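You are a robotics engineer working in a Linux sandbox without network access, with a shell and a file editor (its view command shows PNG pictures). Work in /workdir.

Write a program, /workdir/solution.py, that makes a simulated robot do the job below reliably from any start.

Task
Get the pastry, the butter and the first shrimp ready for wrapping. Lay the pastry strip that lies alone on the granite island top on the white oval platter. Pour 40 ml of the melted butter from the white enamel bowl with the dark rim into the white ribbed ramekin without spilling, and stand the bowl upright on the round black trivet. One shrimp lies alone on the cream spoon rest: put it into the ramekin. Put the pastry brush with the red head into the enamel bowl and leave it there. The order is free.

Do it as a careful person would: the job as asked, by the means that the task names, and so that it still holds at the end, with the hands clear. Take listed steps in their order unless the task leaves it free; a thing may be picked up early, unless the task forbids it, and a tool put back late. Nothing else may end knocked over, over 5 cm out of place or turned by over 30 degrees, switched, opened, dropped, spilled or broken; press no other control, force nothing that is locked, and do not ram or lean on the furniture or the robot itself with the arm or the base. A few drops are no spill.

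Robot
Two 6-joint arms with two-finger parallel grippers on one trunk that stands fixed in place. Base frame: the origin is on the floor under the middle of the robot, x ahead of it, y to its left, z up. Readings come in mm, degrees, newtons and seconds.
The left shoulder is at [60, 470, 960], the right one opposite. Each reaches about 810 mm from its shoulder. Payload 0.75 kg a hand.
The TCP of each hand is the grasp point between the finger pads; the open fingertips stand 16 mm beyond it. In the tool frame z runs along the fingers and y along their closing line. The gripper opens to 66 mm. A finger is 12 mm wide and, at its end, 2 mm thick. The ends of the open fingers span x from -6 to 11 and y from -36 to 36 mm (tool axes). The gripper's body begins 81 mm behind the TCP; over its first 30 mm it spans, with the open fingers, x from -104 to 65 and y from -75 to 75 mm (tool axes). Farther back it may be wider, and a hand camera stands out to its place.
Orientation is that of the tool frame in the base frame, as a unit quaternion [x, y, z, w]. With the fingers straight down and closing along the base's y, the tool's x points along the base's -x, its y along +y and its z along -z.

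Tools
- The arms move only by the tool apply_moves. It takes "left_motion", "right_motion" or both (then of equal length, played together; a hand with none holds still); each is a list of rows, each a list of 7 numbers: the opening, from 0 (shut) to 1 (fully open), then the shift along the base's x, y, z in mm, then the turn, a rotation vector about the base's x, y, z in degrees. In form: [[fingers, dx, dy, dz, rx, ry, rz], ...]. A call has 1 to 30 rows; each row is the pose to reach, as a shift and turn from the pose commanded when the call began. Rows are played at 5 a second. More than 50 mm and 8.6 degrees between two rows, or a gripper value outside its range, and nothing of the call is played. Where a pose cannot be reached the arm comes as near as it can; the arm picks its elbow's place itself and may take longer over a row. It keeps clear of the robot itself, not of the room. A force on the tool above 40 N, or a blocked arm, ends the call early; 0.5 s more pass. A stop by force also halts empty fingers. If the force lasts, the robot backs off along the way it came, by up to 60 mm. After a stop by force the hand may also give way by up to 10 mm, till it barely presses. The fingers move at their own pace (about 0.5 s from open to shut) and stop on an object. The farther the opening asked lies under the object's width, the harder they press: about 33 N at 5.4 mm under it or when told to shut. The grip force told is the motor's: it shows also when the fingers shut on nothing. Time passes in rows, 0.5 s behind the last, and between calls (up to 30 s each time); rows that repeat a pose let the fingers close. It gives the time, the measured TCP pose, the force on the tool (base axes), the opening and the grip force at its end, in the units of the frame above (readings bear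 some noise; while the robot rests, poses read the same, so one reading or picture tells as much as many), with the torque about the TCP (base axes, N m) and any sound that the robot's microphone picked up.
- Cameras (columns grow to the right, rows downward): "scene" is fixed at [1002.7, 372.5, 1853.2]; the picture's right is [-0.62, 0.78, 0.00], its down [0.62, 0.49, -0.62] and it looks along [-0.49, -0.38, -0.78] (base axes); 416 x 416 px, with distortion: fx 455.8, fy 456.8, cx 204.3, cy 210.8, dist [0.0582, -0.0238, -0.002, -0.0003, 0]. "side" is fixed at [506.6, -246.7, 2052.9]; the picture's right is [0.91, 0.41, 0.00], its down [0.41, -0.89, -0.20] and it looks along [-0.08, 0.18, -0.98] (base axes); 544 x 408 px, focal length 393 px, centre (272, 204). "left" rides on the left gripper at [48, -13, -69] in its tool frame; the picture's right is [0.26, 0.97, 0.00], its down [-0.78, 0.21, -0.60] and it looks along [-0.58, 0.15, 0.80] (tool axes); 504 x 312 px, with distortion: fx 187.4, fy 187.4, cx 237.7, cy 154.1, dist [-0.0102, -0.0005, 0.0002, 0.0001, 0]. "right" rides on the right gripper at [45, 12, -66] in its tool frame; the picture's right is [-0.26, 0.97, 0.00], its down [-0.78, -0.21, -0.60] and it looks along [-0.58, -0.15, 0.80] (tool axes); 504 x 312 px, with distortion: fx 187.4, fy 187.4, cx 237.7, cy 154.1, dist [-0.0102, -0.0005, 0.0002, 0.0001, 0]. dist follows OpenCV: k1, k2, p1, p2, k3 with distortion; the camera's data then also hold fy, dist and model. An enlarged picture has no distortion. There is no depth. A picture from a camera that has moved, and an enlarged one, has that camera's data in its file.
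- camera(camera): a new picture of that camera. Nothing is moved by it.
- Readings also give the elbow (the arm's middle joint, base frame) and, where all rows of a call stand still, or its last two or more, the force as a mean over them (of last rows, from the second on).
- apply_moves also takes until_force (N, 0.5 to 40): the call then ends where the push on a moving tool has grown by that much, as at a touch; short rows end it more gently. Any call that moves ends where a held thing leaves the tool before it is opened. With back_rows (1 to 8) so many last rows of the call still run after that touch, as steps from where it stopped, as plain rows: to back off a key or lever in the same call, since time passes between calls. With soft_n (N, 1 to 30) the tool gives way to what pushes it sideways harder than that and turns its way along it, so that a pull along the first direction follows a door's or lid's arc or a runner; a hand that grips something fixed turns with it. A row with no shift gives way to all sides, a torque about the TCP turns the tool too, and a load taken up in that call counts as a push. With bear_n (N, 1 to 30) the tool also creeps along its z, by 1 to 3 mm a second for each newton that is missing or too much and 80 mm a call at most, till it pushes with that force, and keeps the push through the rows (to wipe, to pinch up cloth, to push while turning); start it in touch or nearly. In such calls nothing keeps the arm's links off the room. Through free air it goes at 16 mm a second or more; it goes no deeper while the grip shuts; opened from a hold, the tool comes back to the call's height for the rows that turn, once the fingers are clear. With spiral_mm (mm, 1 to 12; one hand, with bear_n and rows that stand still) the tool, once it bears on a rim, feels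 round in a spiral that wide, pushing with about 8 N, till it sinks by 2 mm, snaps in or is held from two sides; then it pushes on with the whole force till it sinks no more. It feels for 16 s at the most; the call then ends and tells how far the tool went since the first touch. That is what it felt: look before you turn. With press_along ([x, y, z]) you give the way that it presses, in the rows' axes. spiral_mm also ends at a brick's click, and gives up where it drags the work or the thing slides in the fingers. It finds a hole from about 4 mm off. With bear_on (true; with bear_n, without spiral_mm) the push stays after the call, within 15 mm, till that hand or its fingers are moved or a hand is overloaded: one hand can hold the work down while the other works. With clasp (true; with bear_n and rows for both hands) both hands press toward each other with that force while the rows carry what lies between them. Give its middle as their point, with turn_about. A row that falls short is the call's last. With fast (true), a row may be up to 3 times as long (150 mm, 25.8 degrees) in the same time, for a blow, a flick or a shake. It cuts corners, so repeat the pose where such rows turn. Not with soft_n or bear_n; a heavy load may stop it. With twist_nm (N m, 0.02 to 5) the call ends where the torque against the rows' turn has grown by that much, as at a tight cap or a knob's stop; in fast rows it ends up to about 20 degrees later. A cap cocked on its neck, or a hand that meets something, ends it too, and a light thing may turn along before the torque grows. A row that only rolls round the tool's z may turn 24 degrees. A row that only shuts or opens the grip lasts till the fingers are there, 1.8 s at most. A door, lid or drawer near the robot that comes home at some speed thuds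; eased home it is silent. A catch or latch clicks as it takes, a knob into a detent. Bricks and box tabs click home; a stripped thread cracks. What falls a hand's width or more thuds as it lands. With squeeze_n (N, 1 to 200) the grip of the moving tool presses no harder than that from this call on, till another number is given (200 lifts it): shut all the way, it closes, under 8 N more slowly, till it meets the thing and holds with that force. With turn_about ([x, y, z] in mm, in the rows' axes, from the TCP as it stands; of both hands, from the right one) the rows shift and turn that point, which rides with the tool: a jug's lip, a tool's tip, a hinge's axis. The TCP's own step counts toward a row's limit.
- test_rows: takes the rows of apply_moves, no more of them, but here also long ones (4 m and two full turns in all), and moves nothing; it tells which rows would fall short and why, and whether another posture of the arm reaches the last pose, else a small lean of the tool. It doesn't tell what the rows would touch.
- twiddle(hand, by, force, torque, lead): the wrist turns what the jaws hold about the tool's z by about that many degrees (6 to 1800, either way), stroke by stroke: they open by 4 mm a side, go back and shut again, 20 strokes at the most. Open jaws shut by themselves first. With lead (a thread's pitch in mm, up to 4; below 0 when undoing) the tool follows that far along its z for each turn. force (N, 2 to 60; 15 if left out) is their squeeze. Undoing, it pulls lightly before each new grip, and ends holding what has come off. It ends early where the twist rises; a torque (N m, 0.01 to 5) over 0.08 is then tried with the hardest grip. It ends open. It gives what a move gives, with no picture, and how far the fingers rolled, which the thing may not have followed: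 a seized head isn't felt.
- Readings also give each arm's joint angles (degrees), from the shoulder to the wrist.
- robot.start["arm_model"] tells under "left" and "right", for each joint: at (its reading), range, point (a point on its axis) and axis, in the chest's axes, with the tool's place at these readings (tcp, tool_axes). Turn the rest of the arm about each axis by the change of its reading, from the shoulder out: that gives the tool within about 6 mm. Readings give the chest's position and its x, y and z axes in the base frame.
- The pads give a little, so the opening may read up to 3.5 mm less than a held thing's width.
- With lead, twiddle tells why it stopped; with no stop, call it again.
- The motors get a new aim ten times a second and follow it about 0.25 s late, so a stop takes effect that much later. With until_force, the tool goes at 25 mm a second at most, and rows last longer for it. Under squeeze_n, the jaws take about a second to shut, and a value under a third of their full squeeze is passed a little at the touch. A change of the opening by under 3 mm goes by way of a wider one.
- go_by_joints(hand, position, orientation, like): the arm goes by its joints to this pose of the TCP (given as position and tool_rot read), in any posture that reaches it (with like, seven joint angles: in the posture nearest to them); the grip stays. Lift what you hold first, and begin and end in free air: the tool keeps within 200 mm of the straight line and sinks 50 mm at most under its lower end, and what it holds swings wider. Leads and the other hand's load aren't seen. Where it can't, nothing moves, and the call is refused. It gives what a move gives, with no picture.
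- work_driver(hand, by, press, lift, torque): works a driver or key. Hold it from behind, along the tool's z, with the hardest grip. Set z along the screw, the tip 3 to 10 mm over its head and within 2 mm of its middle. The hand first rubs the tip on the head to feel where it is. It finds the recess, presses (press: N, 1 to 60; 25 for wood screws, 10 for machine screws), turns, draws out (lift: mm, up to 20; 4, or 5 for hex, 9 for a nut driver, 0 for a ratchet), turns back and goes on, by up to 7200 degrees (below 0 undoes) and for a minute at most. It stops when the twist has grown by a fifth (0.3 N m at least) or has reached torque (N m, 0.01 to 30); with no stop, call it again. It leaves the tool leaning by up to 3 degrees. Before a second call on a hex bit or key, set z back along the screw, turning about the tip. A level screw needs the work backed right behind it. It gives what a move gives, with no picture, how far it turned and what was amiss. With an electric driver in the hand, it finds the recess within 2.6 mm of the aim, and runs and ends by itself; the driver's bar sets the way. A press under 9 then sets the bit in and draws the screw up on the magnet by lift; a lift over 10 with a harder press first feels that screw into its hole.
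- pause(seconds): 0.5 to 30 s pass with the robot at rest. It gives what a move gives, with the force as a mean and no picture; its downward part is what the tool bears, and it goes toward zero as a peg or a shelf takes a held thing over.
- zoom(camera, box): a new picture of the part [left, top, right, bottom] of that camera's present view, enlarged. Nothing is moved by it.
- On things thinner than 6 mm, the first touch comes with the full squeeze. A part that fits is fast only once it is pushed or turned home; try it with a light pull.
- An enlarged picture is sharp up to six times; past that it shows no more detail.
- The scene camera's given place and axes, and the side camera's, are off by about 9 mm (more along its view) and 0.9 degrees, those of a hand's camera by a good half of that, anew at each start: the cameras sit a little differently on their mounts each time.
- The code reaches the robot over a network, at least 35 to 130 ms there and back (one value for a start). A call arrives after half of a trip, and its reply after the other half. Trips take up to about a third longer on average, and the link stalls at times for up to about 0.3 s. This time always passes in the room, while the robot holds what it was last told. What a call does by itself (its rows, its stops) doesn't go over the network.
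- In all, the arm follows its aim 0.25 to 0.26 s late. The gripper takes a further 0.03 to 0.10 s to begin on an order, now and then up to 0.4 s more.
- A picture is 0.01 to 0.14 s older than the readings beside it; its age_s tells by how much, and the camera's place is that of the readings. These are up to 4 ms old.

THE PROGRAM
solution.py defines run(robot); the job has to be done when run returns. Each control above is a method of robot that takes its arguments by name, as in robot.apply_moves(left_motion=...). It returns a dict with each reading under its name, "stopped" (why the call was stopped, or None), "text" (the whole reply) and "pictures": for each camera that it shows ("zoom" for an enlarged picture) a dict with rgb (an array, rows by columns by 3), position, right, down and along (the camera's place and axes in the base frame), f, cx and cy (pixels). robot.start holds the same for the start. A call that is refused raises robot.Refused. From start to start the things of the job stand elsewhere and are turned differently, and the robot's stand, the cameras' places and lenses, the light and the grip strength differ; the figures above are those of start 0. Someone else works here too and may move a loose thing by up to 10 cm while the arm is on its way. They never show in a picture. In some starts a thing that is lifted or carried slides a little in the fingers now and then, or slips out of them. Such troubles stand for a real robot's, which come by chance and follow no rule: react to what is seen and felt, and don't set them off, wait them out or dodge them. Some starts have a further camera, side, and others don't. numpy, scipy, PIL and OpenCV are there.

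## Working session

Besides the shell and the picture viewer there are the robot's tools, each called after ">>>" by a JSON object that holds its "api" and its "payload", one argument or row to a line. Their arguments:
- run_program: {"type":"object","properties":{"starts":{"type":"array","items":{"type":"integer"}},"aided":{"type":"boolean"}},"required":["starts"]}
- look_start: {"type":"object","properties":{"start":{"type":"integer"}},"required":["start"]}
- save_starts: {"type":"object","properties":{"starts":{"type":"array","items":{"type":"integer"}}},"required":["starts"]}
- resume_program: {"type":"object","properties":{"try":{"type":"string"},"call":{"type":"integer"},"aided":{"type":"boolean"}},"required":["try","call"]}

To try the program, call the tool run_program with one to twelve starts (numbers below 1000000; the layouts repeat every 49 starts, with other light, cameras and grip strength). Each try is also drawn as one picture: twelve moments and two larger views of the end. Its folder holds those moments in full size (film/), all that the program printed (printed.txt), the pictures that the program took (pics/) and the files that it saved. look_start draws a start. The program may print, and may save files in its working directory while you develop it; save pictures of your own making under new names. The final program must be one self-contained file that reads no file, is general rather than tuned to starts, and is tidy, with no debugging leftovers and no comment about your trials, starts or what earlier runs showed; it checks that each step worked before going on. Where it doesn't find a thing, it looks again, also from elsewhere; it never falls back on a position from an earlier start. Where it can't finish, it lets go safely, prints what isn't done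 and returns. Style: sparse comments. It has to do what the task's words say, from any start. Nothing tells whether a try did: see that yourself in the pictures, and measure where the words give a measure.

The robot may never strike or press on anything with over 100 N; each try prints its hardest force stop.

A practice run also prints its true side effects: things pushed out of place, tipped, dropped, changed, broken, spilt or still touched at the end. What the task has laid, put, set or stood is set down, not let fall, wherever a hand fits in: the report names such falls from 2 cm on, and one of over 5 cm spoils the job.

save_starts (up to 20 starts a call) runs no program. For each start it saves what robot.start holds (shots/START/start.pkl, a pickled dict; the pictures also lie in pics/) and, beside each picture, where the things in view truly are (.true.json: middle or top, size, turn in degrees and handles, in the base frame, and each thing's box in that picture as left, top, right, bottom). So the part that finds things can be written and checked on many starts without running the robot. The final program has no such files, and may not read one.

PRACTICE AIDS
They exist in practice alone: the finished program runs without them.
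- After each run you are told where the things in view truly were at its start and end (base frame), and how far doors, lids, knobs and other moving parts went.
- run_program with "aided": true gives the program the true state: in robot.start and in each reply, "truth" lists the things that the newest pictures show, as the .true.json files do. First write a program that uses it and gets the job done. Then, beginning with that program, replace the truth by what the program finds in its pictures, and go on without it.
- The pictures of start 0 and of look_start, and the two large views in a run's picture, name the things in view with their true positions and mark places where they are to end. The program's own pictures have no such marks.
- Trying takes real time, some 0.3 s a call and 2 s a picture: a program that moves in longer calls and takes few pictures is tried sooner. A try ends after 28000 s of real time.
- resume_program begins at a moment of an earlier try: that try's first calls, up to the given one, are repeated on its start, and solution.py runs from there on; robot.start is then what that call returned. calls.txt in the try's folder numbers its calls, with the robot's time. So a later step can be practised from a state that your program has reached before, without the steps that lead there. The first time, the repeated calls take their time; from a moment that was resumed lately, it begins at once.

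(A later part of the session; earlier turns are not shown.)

```bash
cd /workdir; cat src/i_job.py
```

```text
# ---------------------------------------------------------------- the job

BUTTER, ML_PER_DEGREE = 40.0, 5.5


class Job:
    def __init__(self, robot):
        self.rig = Rig(robot)
        self.scene, self.places = Scene(self.rig), self.rig.places
        self.volume = 0.0  # of the butter in the ramekin, as last measured
        self.tilt = 0.0  # the farthest that the bowl has been tipped
        self.home = None  # where the ramekin stood before it was moved aside
        self.taken_at = {}
        self.upset = False  # whether something has failed since the last look round

    # taking and putting

    def approach(self, arm, T):
        """Brings the hand to just over the pose T while the other hand's camera watches."""
        q, point = arm.joints(T), T[:3, 3]
        poses = arm.poses(raised(arm.hand, q, np.array([0.0, 70, 140])))
        self.scene.point_camera(plan_viewpoint(arm.other, point, self.places, [300, 380, 460], 55, None, poses))
        arm.travel(q)
        self.scene.confirm(point)
        arm.move(raised(arm.hand, q, 25), 12)
        arm.settle(above(arm.hand, T, 25))
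        self.scene.confirm(point)

    def descend(self, arm, T, beyond):
        """Goes down to the pose T and feels on for as much as beyond."""
        self.approach(arm, T)
        if arm.lower(T[2, 3] - beyond) > T[2, 3] + 10:
            raise Failed("something is in the hand's way")

    def take(self, name, plan, beyond=0.0):
        arm, grip = self.rig.arms[best([plan], f"take the {name}").hand], GRIPS[name]
        arm.set_fingers(grip.opening)
        self.descend(arm, plan.pose, beyond)
        for width in grip.stages:
            arm.set_fingers(width, grip.squeeze)
            if self.rig.reply[arm.hand + "_grasp_force"] > 1.5:
                break
        if not grip.least < arm.width < grip.most:
            raise Failed(f"the fingers missed the {name}")
        arm.load, arm.held, self.taken_at[name] = name, np.linalg.inv(arm.tool) @ plan.place, arm.tool
        self.places.pop(name, None)
        return arm

    def release(self, arm, width):
        if arm.load in SHAPES:
            self.places[arm.load] = arm.tool @ arm.held
        arm.load = None
        arm.set_fingers(width)
        arm.lift(45)

    def put(self, arm, plan, width, beyond):
        self.descend(arm, best([plan], f"put the {arm.load} down").pose, beyond)
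        self.release(arm, width)

    def regard(self, arm):
        """Finds out how the load now sits in the fingers."""
        outline = OUTLINES[arm.load]
        views = self.rig.views(carry(arm.tool @ arm.held, outline.points).mean(0), outline.radius + 30)
        others = [view for view in views if view.name != arm.hand]
        T = outline.refine(others, arm.tool, SLIPS[arm.load], (12, 8, 5, 3, 2), arm.held)
        support, seen = outline.support(views, T)
        if seen > 0.5 and support > 0.55 * seen:
            arm.held = np.linalg.inv(arm.tool) @ T

    # the pastry

    def pastry_laid(self):
        if self.scene.holder("strip"):
            return False
        points, platter = self.scene.inspect_strip(), self.scene.inspect("platter")
        local = carry(np.linalg.inv(platter), points)
        inside = np.hypot(local[:, 0], local[:, 1] / PLATTER_OVAL) < PLATTER_LENGTH - 3
        return inside.mean() > 0.97 and self.scene.strip_stays(self.rig.views(points.mean(0), 150))

    def take_strip(self):
        plan = plan_strip_grasp(self.scene.strip, self.places)
        arm = self.take("strip", plan, HOVER + 7)
        self.scene.strip, arm.held = None, np.linalg.inv(plan.pose) @ plan.place
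        arm.lift(STRIP_SAG + 40)
        return arm

    def lay_pastry(self):
        arm = self.scene.holder("strip") or self.take_strip()
        plan = best([plan_drape(arm.hand, arm.held, self.places)], "lay the pastry")
        arm.travel(arm.joints(plan.place[0]))
        self.scene.confirm(self.places["platter"][:3, 3])
        for T in plan.place:
            arm.glide(T)
        arm.lower(plan.pose[2, 3])
        self.release_strip(arm)

    def release_strip(self, arm):
        low = raised(arm.hand, arm.q, 10)
        self.release(arm, 40)
        for _ in range(3):
            arm.set_fingers(FULL_OPENING)
            if not self.scene.strip_clings(arm):
                break
            arm.move(low, 8)
            arm.set_fingers(0)  # one finger wipes the pastry off the other
            self.release(arm, 40)

    # the butter

    def butter_poured(self):
        return self.volume > BUTTER - 3

    def take_bowl(self):
        self.make_room(room_for_pouring, "trivet", "ramekin", "bowl")
        arm = self.take("bowl", plan_bowl_grasp(self.places))
        arm.lift(CARRY_HEIGHT - TOP, 5)
        return arm

    def measure(self, viewer):
        ramekin = self.places["ramekin"]
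        view = self.rig.look(viewer.hand, ramekin[:3, 3] + 25 * UP, 66)
        if not view or not self.scene.stays("ramekin", [view], 12):
            raise Failed("the ramekin has moved")
        ramekin = OUTLINES["ramekin"].refine([view.apart_from(self.rig.loads())], ramekin, [4, 4, 0, 0, 0, 0], (8, 5, 3, 2))
        self.volume = butter_volume(view, ramekin)

    def pour_butter(self):
        arm = self.scene.holder("bowl") or self.take_bowl()
        ramekin = self.scene.inspect("ramekin")
        self.regard(arm)
        score, yaw, way = plan_pour(arm.hand, arm.held, self.places)
        if not np.isfinite(score):
            raise Failed("there is no room or reach to pour")

        def tipped(tilt):
            return pouring(ramekin, yaw, way, np.array(tilt, float)) @ np.linalg.inv(arm.held)

        arm.travel(arm.joints(tipped(25)))
        azimuth = np.sign(way) * np.clip(abs(way) - 25, 105, 130)
        self.scene.point_camera(best([plan_viewpoint(arm.other, ramekin[:3, 3] + 25 * UP, self.places, [210, 250], 42,
                                                     azimuth, tipped([25, 45, 62]))], "watch the butter"))
        self.regard(arm)
        arm.glide(tipped(30), 5)
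        self.regard(arm)
        self.tilt = max(self.tilt - 5, 32)
        try:
            self.measure(arm.other)
            while not self.butter_poured():
                self.tilt += np.clip((BUTTER - self.volume - 8) / ML_PER_DEGREE / 3, 0.4, 2)
                if self.tilt > 95:
                    raise Failed("the bowl is empty")
                arm.glide(tipped(self.tilt), 4)
                self.rig.wait(0.7)
                self.measure(arm.other)
                if self.volume > BUTTER - 4:
                    arm.follow([arm.joints(tipped(self.tilt - 8))])
                    self.rig.wait(1.5)
                    self.measure(arm.other)
        finally:
            if arm.load:
                arm.glide(tipped(25), 6)

    def bowl_stands(self):
        if self.scene.holder("bowl"):
            return False
        bowl = self.scene.inspect("bowl")
        return "trivet" in self.places and np.linalg.norm(bowl[:2, 3] - self.places["trivet"][:2, 3]) < 30

    def stand_bowl(self):
        arm = self.scene.holder("bowl") or self.take_bowl()
        self.scene.inspect("trivet")
        self.regard(arm)
        plan = plan_bowl_stand(arm.hand, arm.held, bearing((arm.tool @ arm.held)[:3, 0]), self.places)
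        self.put(arm, plan, GRIPS["bowl"].opening, 8)
        self.places["bowl"] = plan.place

    # the shrimp

    def shrimp_in(self):
        if "shrimp" not in self.taken_at or self.scene.holder("shrimp"):
            return False
        self.places.pop("shrimp", None)
        ramekin, views = self.scene.look_into("ramekin")
        return any(shows_shrimp(view, ramekin) for view in views if view.name in HANDS)

    def move_ramekin(self, target):
        start = self.places["ramekin"]
        arm = self.take("ramekin", plan_ramekin_move(target, self.places))
        there = shifted(arm.tool, target - start[:3, 3])
        try:
            arm.lift(RAMEKIN_LIFT, 4)
            arm.glide(above(arm.hand, there, RAMEKIN_LIFT), 6)
        finally:
            if arm.load:
                arm.lower(there[2, 3] - 6)
                self.release(arm, GRIPS["ramekin"].opening)
                self.places["ramekin"] = pose([*self.places["ramekin"][:2, 3], TOP])

    def make_room(self, choose, *names):
        """Finds the things, and moves the ramekin if another place is chosen for it."""
        for name in names:
            self.scene.inspect(name)
        here, target = self.places["ramekin"][:3, 3], choose(self.places)
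        if (target != here).any():
            self.home = here if self.home is None else self.home
            self.move_ramekin(target)
            for name in names:
                self.scene.inspect(name)

    def take_shrimp(self):
        self.make_room(room_for_shrimp, "ramekin", "rest", "shrimp")
        return self.take("shrimp", plan_shrimp_grasp(shrimp_grasps(self.places), self.places))

    def put_shrimp(self):
        arm = self.scene.holder("shrimp") or self.take_shrimp()
        self.put(arm, plan_shrimp_put(arm.hand, arm.held, self.places), 24, 12)

    def ramekin_back(self):
        return self.home is None or np.linalg.norm(self.scene.inspect("ramekin")[:3, 3] - self.home) < RAMEKIN_PLAY

    def return_ramekin(self):
        self.move_ramekin(self.home)

    # the brush

    def brush_in(self):
        if "brush" not in self.taken_at or self.scene.holder("brush"):
            return False
        bowl, views = self.scene.look_into("bowl")
        return any(shows_brush(view, bowl) for view in views)

    def put_brush(self):
        arm = self.scene.holder("brush")
        if not arm:
            for name in ("bowl", "brush"):
                self.scene.inspect(name)
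            arm = self.take("brush", plan_brush_grasp(self.places), HOVER + 7)
            arm.lift(CARRY_HEIGHT - TOP)
        self.regard(arm)
        self.put(arm, plan_brush_put(arm.hand, arm.held, self.places), 34, 0)
        self.scene.stowed.add("brush")

    # trying again and giving up

    def recover(self):
        for arm in self.rig.arms.values():
            if not arm.load and arm.opening < 0.1:
                arm.set_fingers(30)
            arm.follow(arm.route(arm.q))
        for arm in self.rig.arms.values():
            if not arm.load:
                arm.park()
                arm.jump(PARK * MIRROR[arm.hand])
        self.scene.update(set(self.places))
        self.upset = False

    def complete(self, done, act):
        """Tries a step till it is seen to be done; gives what went wrong if it never is."""
        trouble = "it does not stay in place"
        for tries_left in range(6, -1, -1):
            try:
                if self.upset:
                    self.recover()
                if done():
                    return None
                if tries_left:
                    act()
            except Failed as failure:
                trouble, self.upset = str(failure), True
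        return trouble

    def let_go(self, *kept):
        """Sets down what the hands hold, if possible where it came from."""
        for arm in self.rig.arms.values():
            if arm.load and arm.load not in kept:
                back, width = self.taken_at[arm.load], GRIPS[arm.load].opening
                for action in (lambda: arm.travel(arm.joints(back)), lambda: arm.lower(TOP),
                               lambda: self.release(arm, width)):
                    with contextlib.suppress(Failed):
                        action()

    def run(self):
        steps = {"lay the pastry on the platter": (self.pastry_laid, self.lay_pastry),
                 "pour the butter": (self.butter_poured, self.pour_butter),
                 "stand the bowl on the trivet": (self.bowl_stands, self.stand_bowl),
                 "put the shrimp into the ramekin": (self.shrimp_in, self.put_shrimp),
                 "stand the ramekin back": (self.ramekin_back, self.return_ramekin),
                 "put the brush into the bowl": (self.brush_in, self.put_brush)}
        for _ in range(3):
            with contextlib.suppress(Failed):
                self.scene.survey()
                break
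        else:
            print("Not done: the whole job (the top cannot be surveyed).")
            return
        for step, (done, act) in steps.items():
            trouble = self.complete(done, act)
            if trouble:
                print(f"Not done: {step} ({trouble}).")
                self.let_go(*["bowl"] * (act == self.pour_butter))
        for arm in 2 * list(self.rig.arms.values()):
            with contextlib.suppress(Failed):
                arm.park()


def run(robot):
    Job(robot).run()
```

```bash
cd /workdir; cat src/g_plan.py; cat src/b_kin.py
```

```text
# ---------------------------------------------------------------- planning

Plan = collections.namedtuple("Plan", "score hand pose place", defaults=(None, None, None))
NO_PLAN = Plan(-np.inf)
FINGERTIPS = np.array([2.5, 0, 16])
HOVER = 5.0  # flat things are planned with the fingertips this far over the ground, which is then felt for


def combinations(*values):
    return [a.ravel() for a in np.meshgrid(*values, indexing="ij")]


def best(plans, purpose=None):
    plan = max([NO_PLAN, *plans], key=lambda plan: plan.score)
    if purpose and plan.pose is None and plan.place is None:
        raise Failed(f"there is no room or reach to {purpose}")
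    return plan


def comfort(hand, T):
    """0 for poses far from the joints' limits and from a stretched elbow, down to minus infinity out of reach."""
    q = inverse(hand, T)
    slack = np.minimum(3 * joint_room(q), q[..., 2] - 25)
    return np.where(slack > 4, 2 * np.log(np.clip(slack, 4, 30) / 30), -np.inf)


def spare(hand, T, width, places):
    """By how much the arm keeps farther from things than it needs to."""
    centres, radii = arm_balls(hand, T)
    least = np.minimum((centres[..., 2] - radii).min(-1) - TOP, clearance(centres, places, radii)) - 6
    free = least > -2
    fingers = carry(T[free], np.concatenate(finger_points(width)))
    least[free] = np.min([least[free], clearance(fingers, without(places, "rest")) - 4,
                          3 * clearance(fingers, only(places, "rest")) - 3], 0)
    return least


def safety(hand, T, width, places, heights=(0, 14, 45)):
    """0 for poses that the arm comes down to with room to spare, down to minus infinity if it would touch."""
    room = np.full(len(T), 12.0)
    for height in heights:
        free = room > -2
        room[free] = np.minimum(room[free], spare(hand, above(hand, T[free], height), width, places))
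    return np.where(room > -2, np.interp(room, [-2, 0, 4, 12], [-8.5, -3, -0.5, 0]), -np.inf)


def ranked(hand, T, merit, width, places, count=1):
    """The indices and scores of the best tool poses, best first."""
    bound = merit + comfort(hand, T)
    order, score = np.argsort(-bound)[:np.isfinite(bound).sum()], np.full(len(T), -np.inf)
    for first in range(0, len(order), 300):
        part = order[first:first + 300]
        score[part] = bound[part] + safety(hand, T[part], width, places)
        if (score > bound[part[-1]] - 0.5).sum() >= count:
            break
    top = np.argsort(-score)[:min(count, np.isfinite(score).sum())]
    return zip(top, score[top])


def plan_put(hand, held, spots, merit, width, places):
    """The best of the poses spots for a thing that has the pose held in the tool frame."""
    T = spots @ np.linalg.inv(held)
    return best(Plan(score, hand, T[i], spots[i]) for i, score in ranked(hand, T, merit, width, places))


def pinches(skews, banks):
    """Tool poses with the fingertips' middle at the origin that close across x, with their skew and bank."""
    skew, bank, lean, flip = combinations(skews, banks, np.arange(-75.0, 76, 3), [0.0, 180])
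    return pose(np.zeros(3), spin(2, skew) @ spin(0, bank) @ attitude(0, lean, flip)) @ pose(-FINGERTIPS), skew, bank


def flat_pinches(point, along, places):
    """Pinches across a flat thing, with the fingertips just over what it lies on; their merits and skews."""
    grips, skew, _ = pinches(np.arange(-20.0, 21, 10), [0.0])
    T = pose([*point[:2], ground(point, places) + HOVER], spin(2, along)) @ grips
    T[:, 2, 3] += 6.5 * abs(T[:, 2, 0])
    return T, -(skew / 10) ** 2 - 3 * (1 + T[:, 2, 2]), skew


def rim_grips(radius, height, flare, slant, side):
    """Tool poses in a vessel's frame that pinch its wall at bearing 0, slanting along the wall."""
    return pose([radius, 0, height], spin(1, flare) @ spin(0, slant) @ spin(1, 180) @ spin(2, side))


def around(place, step):
    yaw = np.arange(0.0, 360, step)
    return place @ pose(np.zeros(3), spin(2, yaw))


def plan_viewpoint(arm, point, places, distances, elevation, azimuth=None, others=None):
    """A pose from which a hand's camera sees a point, clear of the other arm (at the poses others)."""
    wanted = elevation, distances[0]
    around_it, elevation, roll, aside, distance = combinations(
        np.arange(0.0, 360, 15), wanted[0] + np.arange(-30, 13, 6.0), np.arange(0.0, 360, 30), [12.0, 22], distances)
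    sight = attitude(around_it + 180, 90 - elevation, roll)
    R = sight @ spin(1, aside)
    T = pose(point - distance[:, None] * sight[:, :, 2] - R @ arm.mount[:3, 3], R)
    merit = -abs(elevation - wanted[0]) / 8 - (aside - 12) / 10 - 3 * np.log(distance / wanted[1])
    merit += comfort(arm.hand, T) - abs(arm.joints(T) - arm.q).max(1) / 120
    if azimuth is not None:
        merit -= (wrap(around_it - azimuth) / 25) ** 2 + abs(elevation - wanted[0]) / 4
    order = np.argsort(-merit)[:np.isfinite(merit).sum()]
    for first in range(0, len(order), 100):
        part = order[first:first + 100]
        free = (spare(arm.hand, T[part], FULL_OPENING, places) > 20) & (arm.other.gap_to(T[part], others) > 40)
        if free.any():
            return Plan(merit[part[free][0]], arm.hand, T[part[free][0]])
    return NO_PLAN


# the pastry strip

STRIP_LENGTH, STRIP_SAG = 212.0, 170.0
DRAPE_LEAD = np.array([170.0, 115, 70, 40, 18, 0])[:, None]  # of the pinch, toward where the free end is to lie
DRAPE_HEIGHT = np.array([205.0, 165, 125, 85, 48, 15])


def plan_strip_grasp(points, places):
    """A pinch near one of the strip's ends; its place is the strip's middle, with x running away from that end."""
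    plans = []
    for inset, hand in itertools.product((30, 50, 70), HANDS):
        for spot in strip_ends(points, inset):
            T, merit, _ = flat_pinches(spot[:3, 3], bearing(spot[:3, 0]), places)
            middle = spot @ pose([STRIP_LENGTH / 2 - inset, 0, 0])
            for i, score in ranked(hand, T, merit - (inset - 30) / 15, GRIPS["strip"].opening, places, 3):
                score += plan_drape(hand, np.linalg.inv(T[i]) @ middle, places).score
                plans.append(Plan(score, hand, T[i], middle))
    return best(plans, "take the pastry")


def plan_drape(hand, held, places):
    """The tool poses (place) that draw the hanging strip down onto the platter, and the one to let it go at."""
    plans, pinch = [], carry(np.linalg.inv(held), FINGERTIPS[None])[0] * [1, 0, 0]
    pitch, yaw = combinations(np.arange(-30.0, 31, 6), [-8.0, 0, 8])
    for way in around(places["platter"] @ pose([0, 0, PLATTER_FLOOR + 3]), 180):
        spots = way @ pose(np.zeros(3), spin(2, yaw)) @ pose(pinch, spin(1, pitch)) @ pose(-pinch)
        end = plan_put(hand, held, spots, -abs(pitch) / 20 - abs(yaw) / 8, 30, places)
        for share, lean in itertools.product((1, 0.6, 0.2), (0, 12, 24, 36)) if end.hand else ():
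            outward = lean * DRAPE_LEAD / DRAPE_LEAD[0] * unit(np.cross(end.pose[:3, 3] - SHOULDER[hand], UP))
            path = pose(end.pose[:3, 3] + share * DRAPE_LEAD * way[:3, 0], turn(outward) @ end.pose[:3, :3])
            path = above(hand, path, DRAPE_HEIGHT)
            strain = comfort(hand, path).min() - comfort(hand, end.pose)
            plans.append(Plan(end.score + strain - 10 * (1 - share) - lean / 30, hand, end.pose, path))
    return best(plans)


# the bowl

def bowl_pose(rim_centre, yaw, way, tilt):
    """The bowl at carrying height, tipped toward the bearing way."""
    R = spin(2, way) @ spin(1, tilt) @ spin(2, yaw - way)
    p = rim_centre - BOWL_HEIGHT * R[..., 2]
    p[..., 2] = CARRY_HEIGHT - (R[..., 2, :] @ SHAPES["bowl"].skin.T).min(-1)
    return pose(p, R)


def pouring(ramekin, yaw, way, tilt):
    """The bowl tipped with its lip just short of the ramekin's middle."""
    back = 16 + BOWL_RIM * np.cos(np.radians(tilt))
    return bowl_pose(ramekin[:3, 3] - back[..., None] * heading(way), yaw, way, tilt)


def plan_pour(hand, held, places):
    """The score, the bowl's yaw and the bearing to pour toward, facing the other hand's camera."""
    way, offset = combinations(np.arange(-60.0, 61, 10), np.arange(90.0, 151, 15))
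    score = -(way / 30) ** 2 - ((offset - 120) / 30) ** 2
    side = 1 if hand == "right" else -1
    way = side * (150 + way)
    for tilt in (25, 45, 62):
        bowls = pouring(places["ramekin"], way + side * offset, way, np.full(len(way), tilt))
        T = bowls @ np.linalg.inv(held)
        score += (comfort(hand, T) + safety(hand, T, 6, without(places, "bowl"), [0])) / 2
        score -= np.maximum(STRETCHED + 4 - inverse(hand, T)[:, 2], 0) / 3
        score[clearance(carry(bowls, SHAPES["bowl"].skin), without(places, "bowl")) < 8] = -np.inf
    i = score.argmax()
    return score[i], way[i] + side * offset[i], way[i]


def plan_bowl_stand(hand, held, yaw, places):
    spots = around(places["trivet"] @ pose([0, 0, TRIVET_HEIGHT]), 10)
    merit = -abs(wrap(bearing(spots[:, :3, 0]) - yaw)) / 60
    return plan_put(hand, held, spots, merit, GRIPS["bowl"].opening, without(places, "bowl"))


def bowl_grip(hand, slant, side):
    return rim_grips(73.4, 60.4, BOWL_FLARE, slant * (1 if hand == "right" else -1), side)


def plan_bowl_grasp(places):
    """A pinch of the bowl's wall from which it can be poured and then stood on the trivet."""
    plans, bowls = [], around(places["bowl"], 5)
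    for hand, slant, side in itertools.product(HANDS, (40, 25, 10), (-90, 90)):
        grip = bowl_grip(hand, slant, side)
        score, yaw, _ = plan_pour(hand, np.linalg.inv(grip), places)
        score += plan_bowl_stand(hand, np.linalg.inv(grip), yaw, places).score - (40 - slant) / 20
        merit = score - abs(wrap(bearing(bowls[:, :3, 0]) - yaw)) / 60
        plans.append(plan_put(hand, np.linalg.inv(grip), bowls, merit, GRIPS["bowl"].opening, places))
    return best(plans)


# the shrimp and the ramekin

RAMEKIN_LIFT, RAMEKIN_PLAY = 12.0, 40.0  # how high it is carried, and how far from its place it may be left


def shrimp_grasps(places):
    """The best pinches across the shrimp's body, were the ramekin not there; place is where the pinch turns it."""
    grips, skew, bank = pinches(np.arange(-32, 33, 8.0), np.arange(-24, 25, 8.0))
    i, depth = combinations(range(1, 12), [4.0, 2.0, 0.0])
    upright = spin(2, bearing(np.gradient(SHRIMP, axis=0))[i]) @ spin(0, 180 * (places["shrimp"][2, 2] < 0))
    spots = places["shrimp"] @ pose(SHRIMP[i], upright) @ pose(-depth[:, None] * UP)
    T = (spots[:, None] @ grips).reshape(-1, 4, 4)
    merit = -((skew / 21) ** 2 + (bank / 21) ** 2 + (0.15 * (4 - depth) ** 2 + 0.07 * (i - 5.5) ** 2)[:, None]).ravel()
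    plans = []
    for hand in HANDS:
        for k, _ in ranked(hand, T, merit, GRIPS["shrimp"].opening, without(places, "shrimp", "ramekin"), 200):
            spot, turned = spots[k // len(grips)], pose(np.zeros(3), spin(2, skew[k % len(grips)]))
            plans.append(Plan(merit[k], hand, T[k], spot @ turned @ np.linalg.inv(spot) @ places["shrimp"]))
    return plans


def free_grasps(grasps, places, count):
    for hand, group in itertools.groupby(grasps, lambda plan: plan.hand):
        merit, _, T, turned = map(np.array, zip(*group))
        for i, score in ranked(hand, T, merit, GRIPS["shrimp"].opening, without(places, "shrimp"), count):
            yield Plan(score, hand, T[i], turned[i])


def plan_shrimp_grasp(grasps, places):
    """The best pinch with which the shrimp can also be put into the ramekin."""
    return best(Plan(score + plan_shrimp_put(hand, np.linalg.inv(T) @ turned, places).score / 2, hand, T, turned)
                for score, hand, T, turned in free_grasps(grasps, places, 4))


def plan_shrimp_put(hand, held, places):
    yaw, roll, pitch, drop = combinations(np.arange(0.0, 360, 15), *[np.arange(-36.0, 37, 12)] * 2, np.arange(0, 31, 6))
    R = spin(2, yaw) @ spin(0, roll + 180 * (held[2, 2] > 0)) @ spin(1, pitch)
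    body = SHRIMP @ np.swapaxes(R, 1, 2)
    p = places["ramekin"][:3, 3] - R @ SHRIMP_MIDDLE
    p[:, 2] = places["ramekin"][2, 3] + RAMEKIN_FLOOR + 8 + drop - body[..., 2].min(1)
    fall = drop + body[..., 2].mean(1) - body[..., 2].min(1)
    return plan_put(hand, held, pose(p, R), -(fall / 12) ** 2, 24, without(places, "shrimp"))


def plan_ramekin_move(target, places):
    """A pinch of the ramekin's rim with which it can be set down at the target."""
    slant, side, depth = combinations(np.arange(-52.0, 53, 4), [-90.0, 90], [4.0, 1, -2])
    grips = pose(-depth[:, None] * UP) @ rim_grips(42, RAMEKIN_HEIGHT, 0, slant, side) @ pose(FINGERTIPS * [-1, 0, 0])
    T = (around(places["ramekin"], 10)[:, None] @ grips).reshape(-1, 4, 4)
    shift, width, plans = target - places["ramekin"][:3, 3], GRIPS["ramekin"].opening, []
    for hand in HANDS:
        merit = comfort(hand, shifted(T, shift)) - np.tile(abs(slant) / 40 + (4 - depth) / 4, 36)
        for share, height in ((1, 0), (0.5, RAMEKIN_LIFT)):
            free = np.isfinite(merit)
            merit[free] += safety(hand, shifted(T[free], share * shift), width, without(places, "ramekin"), [height])
        plans += [Plan(score, hand, T[i], places["ramekin"]) for i, score in ranked(hand, T, merit, width, places)]
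    return best(plans)


def plan_room(places, rough, fine):
    """Where the ramekin had best stand for an act; rough and fine give that act's plan for a set of places."""
    home, options = places["ramekin"], []
    for distance, way in zip(*combinations([22, 33, 60, 80, 100, 125], np.arange(0, 360, 15))):
        path = shifted(home, np.linspace(15, distance, 5)[:, None] * heading(way))
        if clearance(carry(path, SHAPES["ramekin"].skin), without(places, "ramekin")).min() > 6:
            cost = distance / 100 + 0.7 * (distance > RAMEKIN_PLAY)
            options.append((rough({**places, "ramekin": path[-1]}).score - cost, cost, path[-1]))
    plans = [Plan(fine(places).score, place=home)]
    for bound, cost, spot in sorted(options, key=lambda option: -option[0]):
        if bound > best(plans).score + 0.5 and (len(plans) < 9 or best(plans) is NO_PLAN):
            score = fine({**places, "ramekin": spot}).score - cost
            if np.isfinite(score):
                plans.append(Plan(score + plan_ramekin_move(spot[:3, 3], places).score / 2, place=spot))
    return max(plans, key=lambda plan: plan.score).place[:3, 3]


def room_for_shrimp(places):
    grasps = shrimp_grasps(places)
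    return plan_room(places, lambda moved: best(free_grasps(grasps, moved, 1)),
                     lambda moved: plan_shrimp_grasp(grasps, moved))


def room_for_pouring(places):
    if plan_bowl_grasp(places).score > -4:
        return places["ramekin"][:3, 3]
    hand = min(HANDS, key=lambda hand: np.linalg.norm(places["bowl"][:3, 3] - SHOULDER[hand]))
    held = np.linalg.inv(bowl_grip(hand, 35, 90))
    return plan_room(places, lambda moved: Plan(plan_pour(hand, held, moved)[0]), plan_bowl_grasp)


# the brush

def plan_brush_put(hand, held, places):
    """The head on the bowl's floor, the handle over its rim."""
    pitch, roll = combinations([34.0, 29, 39, 44], [0.0, -9, 9, -18, 18])
    tip = [28, 0, 7] + (2 * np.maximum(34 - pitch, 0) + abs(roll) / 4)[:, None] * UP
    spots = around(places["bowl"], 10)[:, None] @ pose(tip, spin(1, pitch) @ spin(0, roll)) @ pose([-BRUSH_LENGTH, 0, 0])
    merit = np.tile(-abs(pitch - 34) / 4 - abs(roll) / 7, len(spots))
    return plan_put(hand, held, spots.reshape(-1, 4, 4), merit, 34, without(places, "brush"))


def plan_brush_grasp(places):
    plans, brush = [], places["brush"]
    for hand, along in itertools.product(HANDS, (-58, -74)):
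        pinch = brush[:3, 3] + along * brush[:3, 0]
        T, merit, skew = flat_pinches(pinch, bearing(brush[:3, 0]), places)
        merit -= abs(along + 58) / 20
        for i, score in ranked(hand, T, merit, GRIPS["brush"].opening, without(places, "brush"), 15):
            turned = pose(pinch, spin(2, skew[i])) @ shifted(brush, -pinch)
            score += plan_brush_put(hand, np.linalg.inv(shifted(T[i], -HOVER * UP)) @ turned, places).score
            plans.append(Plan(score, hand, T[i], turned))
    return best(plans, "take the brush")


# ---------------------------------------------------------------- kinematics

SHOULDER = {"left": np.array([60.0, 470, 960]), "right": np.array([60.0, -470, 960])}
MIRROR = {"left": np.array([-1, 1, 1, -1, 1, -1]), "right": np.ones(6)}
UPPER, FORE, WRIST, CRANK = 305.85, 300.0, 200.0, 11.23
JOINT_LOW = np.array([-170, -100, 19, -165, 12, -168])
JOINT_HIGH = np.array([170, 68.5, 170, 165, 123, 168])


def skeleton(hand, q):
    """Elbow, wrist and tool pose at the joint angles q."""
    q = np.asarray(q, float)
    base = spin(2, q[..., 0])
    fore = base @ spin(1, q[..., 1] + q[..., 2])
    R = fore @ spin(2, q[..., 3]) @ spin(1, q[..., 4]) @ spin(2, q[..., 5])
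    elbow = SHOULDER[hand] + UPPER * (base @ spin(1, q[..., 1] + CRANK))[..., 2]
    wrist = elbow + FORE * fore[..., 2]
    return elbow, wrist, pose(wrist + WRIST * R[..., 2], R)


def forward(hand, q):
    return skeleton(hand, q)[2]


def inverse(hand, T):
    """Elbow-up joint angles; a pose out of reach gives a straight elbow."""
    w = T[..., :3, 3] - WRIST * T[..., :3, 2] - SHOULDER[hand]
    span = np.linalg.norm(w, axis=-1)
    bend = np.arccos(np.clip((span ** 2 - UPPER ** 2 - FORE ** 2) / (2 * UPPER * FORE), -1, 1))
    tilt = np.arccos(w[..., 2] / span) - np.arctan2(FORE * np.sin(bend), UPPER + FORE * np.cos(bend))
    q = [bearing(w), np.degrees(tilt) - CRANK, np.degrees(bend) + CRANK]
    M = np.swapaxes(spin(2, q[0]) @ spin(1, q[1] + q[2]), -1, -2) @ T[..., :3, :3]
    q += [np.degrees(np.arctan2(M[..., 1, 2], M[..., 0, 2])),
          np.degrees(np.arccos(np.clip(M[..., 2, 2], -1, 1))),
          np.degrees(np.arctan2(M[..., 2, 1], -M[..., 2, 0]))]
    return np.stack(q, -1)


def joint_room(q):
    return np.minimum(q - JOINT_LOW, JOINT_HIGH - q).min(-1)


def raised(hand, q, height):
    """The joint angles after the shoulder alone has lifted the hand by about that much."""
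    reach = np.linalg.norm((forward(hand, q)[..., :3, 3] - SHOULDER[hand])[..., :2], axis=-1)
    return q - np.degrees(height / reach)[..., None] * [0, 1, 0, 0, 0, 0]


def above(hand, T, height):
    return forward(hand, raised(hand, inverse(hand, T), height))
```

```bash
cd /workdir; cat src/h_scene.py; grep -n "def butter_volume" -B25 -A45 src/e_sight.py; grep -n "def tints" -A14 src/d_view.py; grep -n "def sample" -A16 src/d_view.py
```

```text
# ---------------------------------------------------------------- keeping track of the things

THINGS = ("bowl", "ramekin", "rest", "platter", "trivet", "brush", "shrimp")
TALLER = {"trivet": THINGS[:4], "brush": THINGS[:5], "shrimp": THINGS[:2]}  # what may hide a flat thing
SURE = {"trivet": 0.45, "rest": 0.55, "shrimp": 0.55}  # the least support that is believed, where it is not 0.6
REGION = pose(MIDDLE), (320, 540)


class Scene:
    """Finds the things and checks that they stay where they were found."""

    def __init__(self, rig):
        self.rig, self.places = rig, rig.places
        self.strip = None  # the points that the pastry covers while it lies on the top
        self.stone = {}  # the granite's tints in each camera
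        self.stowed = set()  # the things that lie in a vessel

    def survey(self):
        rig = self.rig
        for arm in rig.arms.values():
            arm.jump(PARK * MIRROR[arm.hand])
        fixed, shots = {name: rig.tiles(name) for name in rig.fixed}, []
        for shift in (0, -8, 4):
            shots += rig.sweep(STATIONS + [shift, 0, 0, 0, 0, 2 * shift])
            if min(rig.calibration.fit(fixed, shots).values()) >= 5:
                break
        else:
            raise Failed("the cameras cannot be calibrated")
        granite = Grid((380, -600), (640, 560), 6).at(TOP)
        for name in rig.first:
            views = fixed.get(name) or [shot for shot in shots if shot.name == name]
            self.stone[name] = np.nanmedian(tint_map(views, granite), (0, 1))
        rig.sweep([PARK])
        for name in rig.fixed:
            board = find_board(rig.snap(name), self.stone[name])
            if board is not None:
                self.places["board"] = board
        self.update(THINGS, shots)

    def overview(self):
        return [tile for name in self.rig.fixed for tile in self.rig.tiles(name)] + [self.rig.snap(h) for h in HANDS]

    def roam(self):
        spots = Grid((400, -450), (601, 451), 200).at(TOP).reshape(-1, 3)
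        return [view for spot in spots for view in self.look_at(spot, 260, 300)]

    def look_at(self, point, radius, distance=220):
        """Pictures of a point from every camera, after the best placed free hand has gone near it."""
        plans = []
        for arm in self.rig.arms.values():
            if not arm.load:
                others = None if arm.other.load else arm.other.poses(PARK * MIRROR[arm.other.hand])[None]
                plans.append(plan_viewpoint(arm, point, self.places, distance * np.array([1, 1.3, 1.7]), 72, None, others))
        self.point_camera(best(plans))
        return self.rig.views(point, radius)

    def point_camera(self, plan):
        if plan.pose is not None:
            arm = self.rig.arms[plan.hand]
            arm.travel(arm.joints(plan.pose))
            arm.opening = 1.0
            arm.move(arm.joints(plan.pose), 25)

    def prepared(self, name, views):
        views = [view.apart_from({**only(self.places, *TALLER.get(name, ())), **self.rig.loads()}) for view in views]
        if name == "shrimp" and "rest" in self.places:
            return [without_glare(view, self.places["rest"]) for view in views]
        return views

    def grounds(self, name):
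        """The planes on which a thing may lie, each with how far it extends."""
        places = self.places
        trivet = [(places["trivet"] @ pose([0, 0, TRIVET_HEIGHT]), (80, 80))] if "trivet" in places else []
        if name != "shrimp":
            return [REGION] + (trivet if name in ("bowl", "brush") else [])
        if "rest" not in places:
            return []
        near = pose([*self.rig.lost.get(name, places["rest"])[:2, 3], TOP])
        level = [(near, (130, 130)), *trivet]
        level += [(places["platter"] @ pose([0, 0, PLATTER_FLOOR]), (110, 75))] if "platter" in places else []
        planes = [(places["rest"] @ DISH_SEAT @ pose([0, 0, -3.5]), (20, 20))]
        planes += [(T @ pose(7 * UP), reach) for T, reach in level]
        return [(T @ pose(np.zeros(3), spin(0, flip)), reach) for T, reach in planes for flip in (0, 180)]

    def search(self, name, views):
        """Poses at which the thing may be, with their support, the likeliest first."""
        views, found = self.prepared(name, views), []
        for plane, reach in self.grounds(name):
            found += OUTLINES[name].find(views, plane, reach)
            if max(support for _, support, _ in found) > 0.72:
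                break
        return sorted(((T, support) for T, support, _ in found if support > 0.3), key=lambda found: -found[1])

    def stays(self, name, views, play=5):
        """False if the pictures show that the thing is not where it was."""
        views, place, outline = self.prepared(name, views), self.places[name], OUTLINES[name]
        support, seen = outline.support(views, place)
        if name in self.stowed or seen < 0.35 or support > 0.42 * seen:
            return True
        T = outline.refine(views, place)
        return outline.support(views, T)[0] > 0.33 * seen and outline.shift(place, T) < play

    def update(self, expected, more_views=()):
        """Looks over the top and searches for whatever is not where it was."""
        views = self.overview() + list(more_views)
        names = [name for name in THINGS[:-1] if not self.holder(name)]
        self.places.pop("shrimp", None)
        for name in names:
            if not (name in self.places and self.stays(name, views)):
                self.places.pop(name, None)
                for T, support in self.search(name, views)[:1]:
                    if support > 0.8 * SURE.get(name, 0.6):
                        self.places[name] = T
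        for name in names:
            if name in expected and name not in self.places:
                with contextlib.suppress(Failed):
                    self.inspect(name)

    def holder(self, name):
        return next((arm for arm in self.rig.arms.values() if arm.load == name), None)

    def guesses(self, name):
        if name in self.places:
            yield self.places[name]
        for look in (self.overview, self.roam):
            yield from (T for T, _ in self.search(name, look())[:3])

    def inspect(self, name):
        """Finds a thing's exact pose from close by."""
        outline = OUTLINES[name]
        self.stowed.discard(name)
        for guess in self.guesses(name):
            views = self.prepared(name, self.look_at(guess[:3, 3] + 15 * UP, outline.radius + 35))
            T, support, seen = outline.find(views, guess, (16, 16))[0]
            if seen > 0.5 and support > SURE.get(name, 0.6) * seen:
                self.places[name] = T
                return T
        self.places.pop(name, None)
        raise Failed(f"the {name} cannot be found")

    def look_into(self, name):
        """A vessel's pose and pictures of it from above."""
        vessel = self.inspect(name)
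        return vessel, self.rig.views(vessel[:3, 3] + 30 * UP, OUTLINES[name].radius + 25)

    def pastry(self, views, points):
        others = only(self.places, "bowl", "ramekin", "rest", "brush", "board")
        return pastry_in([view.apart_from(others) for view in views], points, self.stone)

    def strip_in(self, views, plane, reach):
        """The points of the largest patch of pastry, if it is large enough to be the strip."""
        points = Grid(plane[:2, 3] - reach, plane[:2, 3] + reach, 2.0).at(TOP)
        points[..., 2] = ground(points, self.places) + 4
        patch = largest_patch(self.pastry(views, points)[0], 6)
        return points[patch] if 4 * patch.sum() > 2000 else None

    def inspect_strip(self):
        for look in (list, self.overview, self.roam):
            rough = self.strip if look is list else self.strip_in(look(), *REGION)
            if rough is not None:
                self.strip = self.strip_in(self.look_at(rough.mean(0), 170, 260), pose(rough.mean(0)), 170)
                if self.strip is not None:
                    return self.strip
        raise Failed("the pastry cannot be found")

    def strip_stays(self, views):
        """False if the pictures do not agree that the pastry lies where it was found."""
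        points = Grid(self.strip.min(0), self.strip.max(0) + 1, 2.0).at(self.strip[:, 2].mean())
        rows, columns = np.round((self.strip - self.strip.min(0))[:, :2] / 2).astype(int).T
        pastry, shown = np.sum([self.pastry([view], points) for view in views], 0)[:, rows, columns].mean(1)
        return shown < 0.3 or pastry > 0.55 * shown

    def strip_clings(self, arm):
        """Whether a hand's camera shows pastry right beside one of its fingertips."""
        view, beside = self.rig.snap(arm.hand), Grid((-8, arm.width / 2 - 9), (18, arm.width / 2 - 2), 1.0).at(15)
        sides = (pastry_in([view], carry(arm.tool, beside * [1, side, 1]), self.stone) for side in (-1, 1))
        return any(pastry.sum() > 0.3 * shown.sum() for pastry, shown in sides)

    def confirm(self, point):
        """Raises Failed if something near a point has been moved."""
        views = self.rig.views(point, 190)
        for name in THINGS:
            if name in self.places and np.linalg.norm(self.places[name][:2, 3] - point[:2]) < 110 + OUTLINES[name].radius:
                if not self.stays(name, views):
                    raise Failed(f"the {name} has moved")
        if self.strip is not None and np.linalg.norm(self.strip - point, axis=1).min() < 40:
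            if not self.strip_stays(views):
                raise Failed("the pastry has moved")
220-    run = points @ long_axis(points)
221-    for end in points[[run.argmin(), run.argmax()]]:
222-        near, part = (points[np.linalg.norm(points - end, axis=1) < reach] for reach in (150, 100))
223-        for _ in range(3):
224-            axis = long_axis(part)
225-            axis *= np.sign(axis @ (part.mean(0) - end))
226-            depth = near @ axis - np.percentile(near @ axis, 1)
227-            part = near[depth < 75]
228-        off = abs(depth - min(inset, depth.max() / 2))
229-        yield pose(near[off < off.min() + 10].mean(0), spin(2, bearing(axis)))
230-
231-
232-def find_board(view, stone):
233-    """The cutting board, by the corner at which it comes nearest to the robot's right."""
234-    grid = Grid((500, -700), (1000, 500), 4.0)
235-    tints, shown = view.tints(grid.at(TOP + BOARD_HEIGHT))
236-    wood = largest_patch(shown & (blur(tints[..., 2] - stone[2], 1) > 0.2), 0)
237-    if wood.sum() * grid.step ** 2 > 30000:
238-        return pose(np.percentile(grid.at(TOP)[wood], 0.5, axis=0))
239-
240-
241-ML_PER_MM, DRY_LEVEL = np.pi * RAMEKIN_BORE ** 2 / 1000, 9.0
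242-YELLOW = np.array([-0.2, -1.3, 1])
243-
244-
245:def butter_volume(view, ramekin):
246-    """Millilitres in the ramekin, from the height at which its far wall turns yellow."""
247-    z = np.arange(38, 5, -0.1)
248-    wall = (RAMEKIN_BORE - 1) * heading(bearing(ramekin[:3, 3] - view.eye) + np.arange(-60, 61, 2.0))
249-    yellow = np.median(view.tints(carry(ramekin, wall + z[:, None, None] * UP))[0] @ YELLOW, axis=1)
250-    wet = yellow - np.median(yellow[:50]) > 0.16
251-    return max(ML_PER_MM * (z[wet.argmax()] - DRY_LEVEL), 0) if wet.any() else 0.0
252-
253-
254-def contents(view, vessel, wall, rim, radius, height):
255-    """The tints, less those of its white wall, of each square millimetre seen at some height inside a vessel."""
256-    level = Grid((-radius, -radius), (radius, radius), 1.0).at(height)
257-    eye = carry(np.linalg.inv(vessel), view.eye[None])[0]
258-    mouth = level + (eye - level) * (rim - height) / (eye[2] - height)
259-    tints, shown = view.tints(carry(vessel, level))
260-    shown &= (np.hypot(level[..., 0], level[..., 1]) < radius) & (np.hypot(mouth[..., 0], mouth[..., 1]) < wall - 5)
261-    white, clear = view.tints(carry(vessel, ring(wall, rim)[None]))
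262-    return tints[shown] - np.median(white[clear], 0) if clear.any() else np.zeros((0, 3))
263-
264-
265-def shows_shrimp(view, ramekin):
266-    """Whether there is something grey in the butter that is not a lamp's reflection."""
267-    tints = contents(view, ramekin, 42.5, RAMEKIN_HEIGHT, 36, 18)
268-    return ((tints @ YELLOW < 0.1) & (tints[:, 0] < 0.15)).sum() > 300
269-
270-
271-def shows_brush(view, bowl):
272-    return (contents(view, bowl, 70, BOWL_HEIGHT, 50, 30)[:, 1] > 0.4).sum() > 150
81:    def tints(self, points):
82-        """Lightness, red over green and green over blue, as logarithms, at a grid of points."""
83-        if self.colours is None:
84-            size = (self.eye[2] - TOP) / self.f[0]
85-            r, g, b = np.log(blur(self.rgb, np.clip(0.4 / size, 0.4, 3)) + 4).transpose(2, 0, 1)
86-            self.colours = np.dstack([(r + g + b) / 3, r - g, g - b])
87-        return self.sample(points, self.colours)
88-
89-
90-def on_plane(T, rays, z=TOP):
91-    d = np.c_[rays, np.ones(len(rays))] @ T[:3, :3].T
92-    return T[:3, 3] + d * ((z - T[2, 3]) / d[:, 2])[:, None]
93-
94-
95-class Grid:
36:    def sample(self, points, image=None):
37-        """The picture's values at a grid of points, and which of them it shows."""
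38-        u = self.project(points).astype(np.float32)
39-        inside = ((u > 1) & (u < self.size - 2)).all(-1)
40-        inside &= cv2.remap(self.hidden, u[..., 0], u[..., 1], cv2.INTER_NEAREST) == 0
41-        return cv2.remap(self.rgb if image is None else image, u[..., 0], u[..., 1], cv2.INTER_LINEAR), inside
42-
43-    def pixel_size(self, points):
44-        return ((points - self.eye) @ self.T[:3, 2]) / self.f[0]
45-
46-    def coarseness(self, points):
47-        """The length on a level surface that one pixel covers."""
48-        d = self.eye - points
49-        return self.pixel_size(points) * np.linalg.norm(d, axis=-1) / np.maximum(d[..., 2], 1)
50-
51-    def mask_hull(self, points):
52-        points = points[self.pixel_size(points) * self.f[0] > 6]
```

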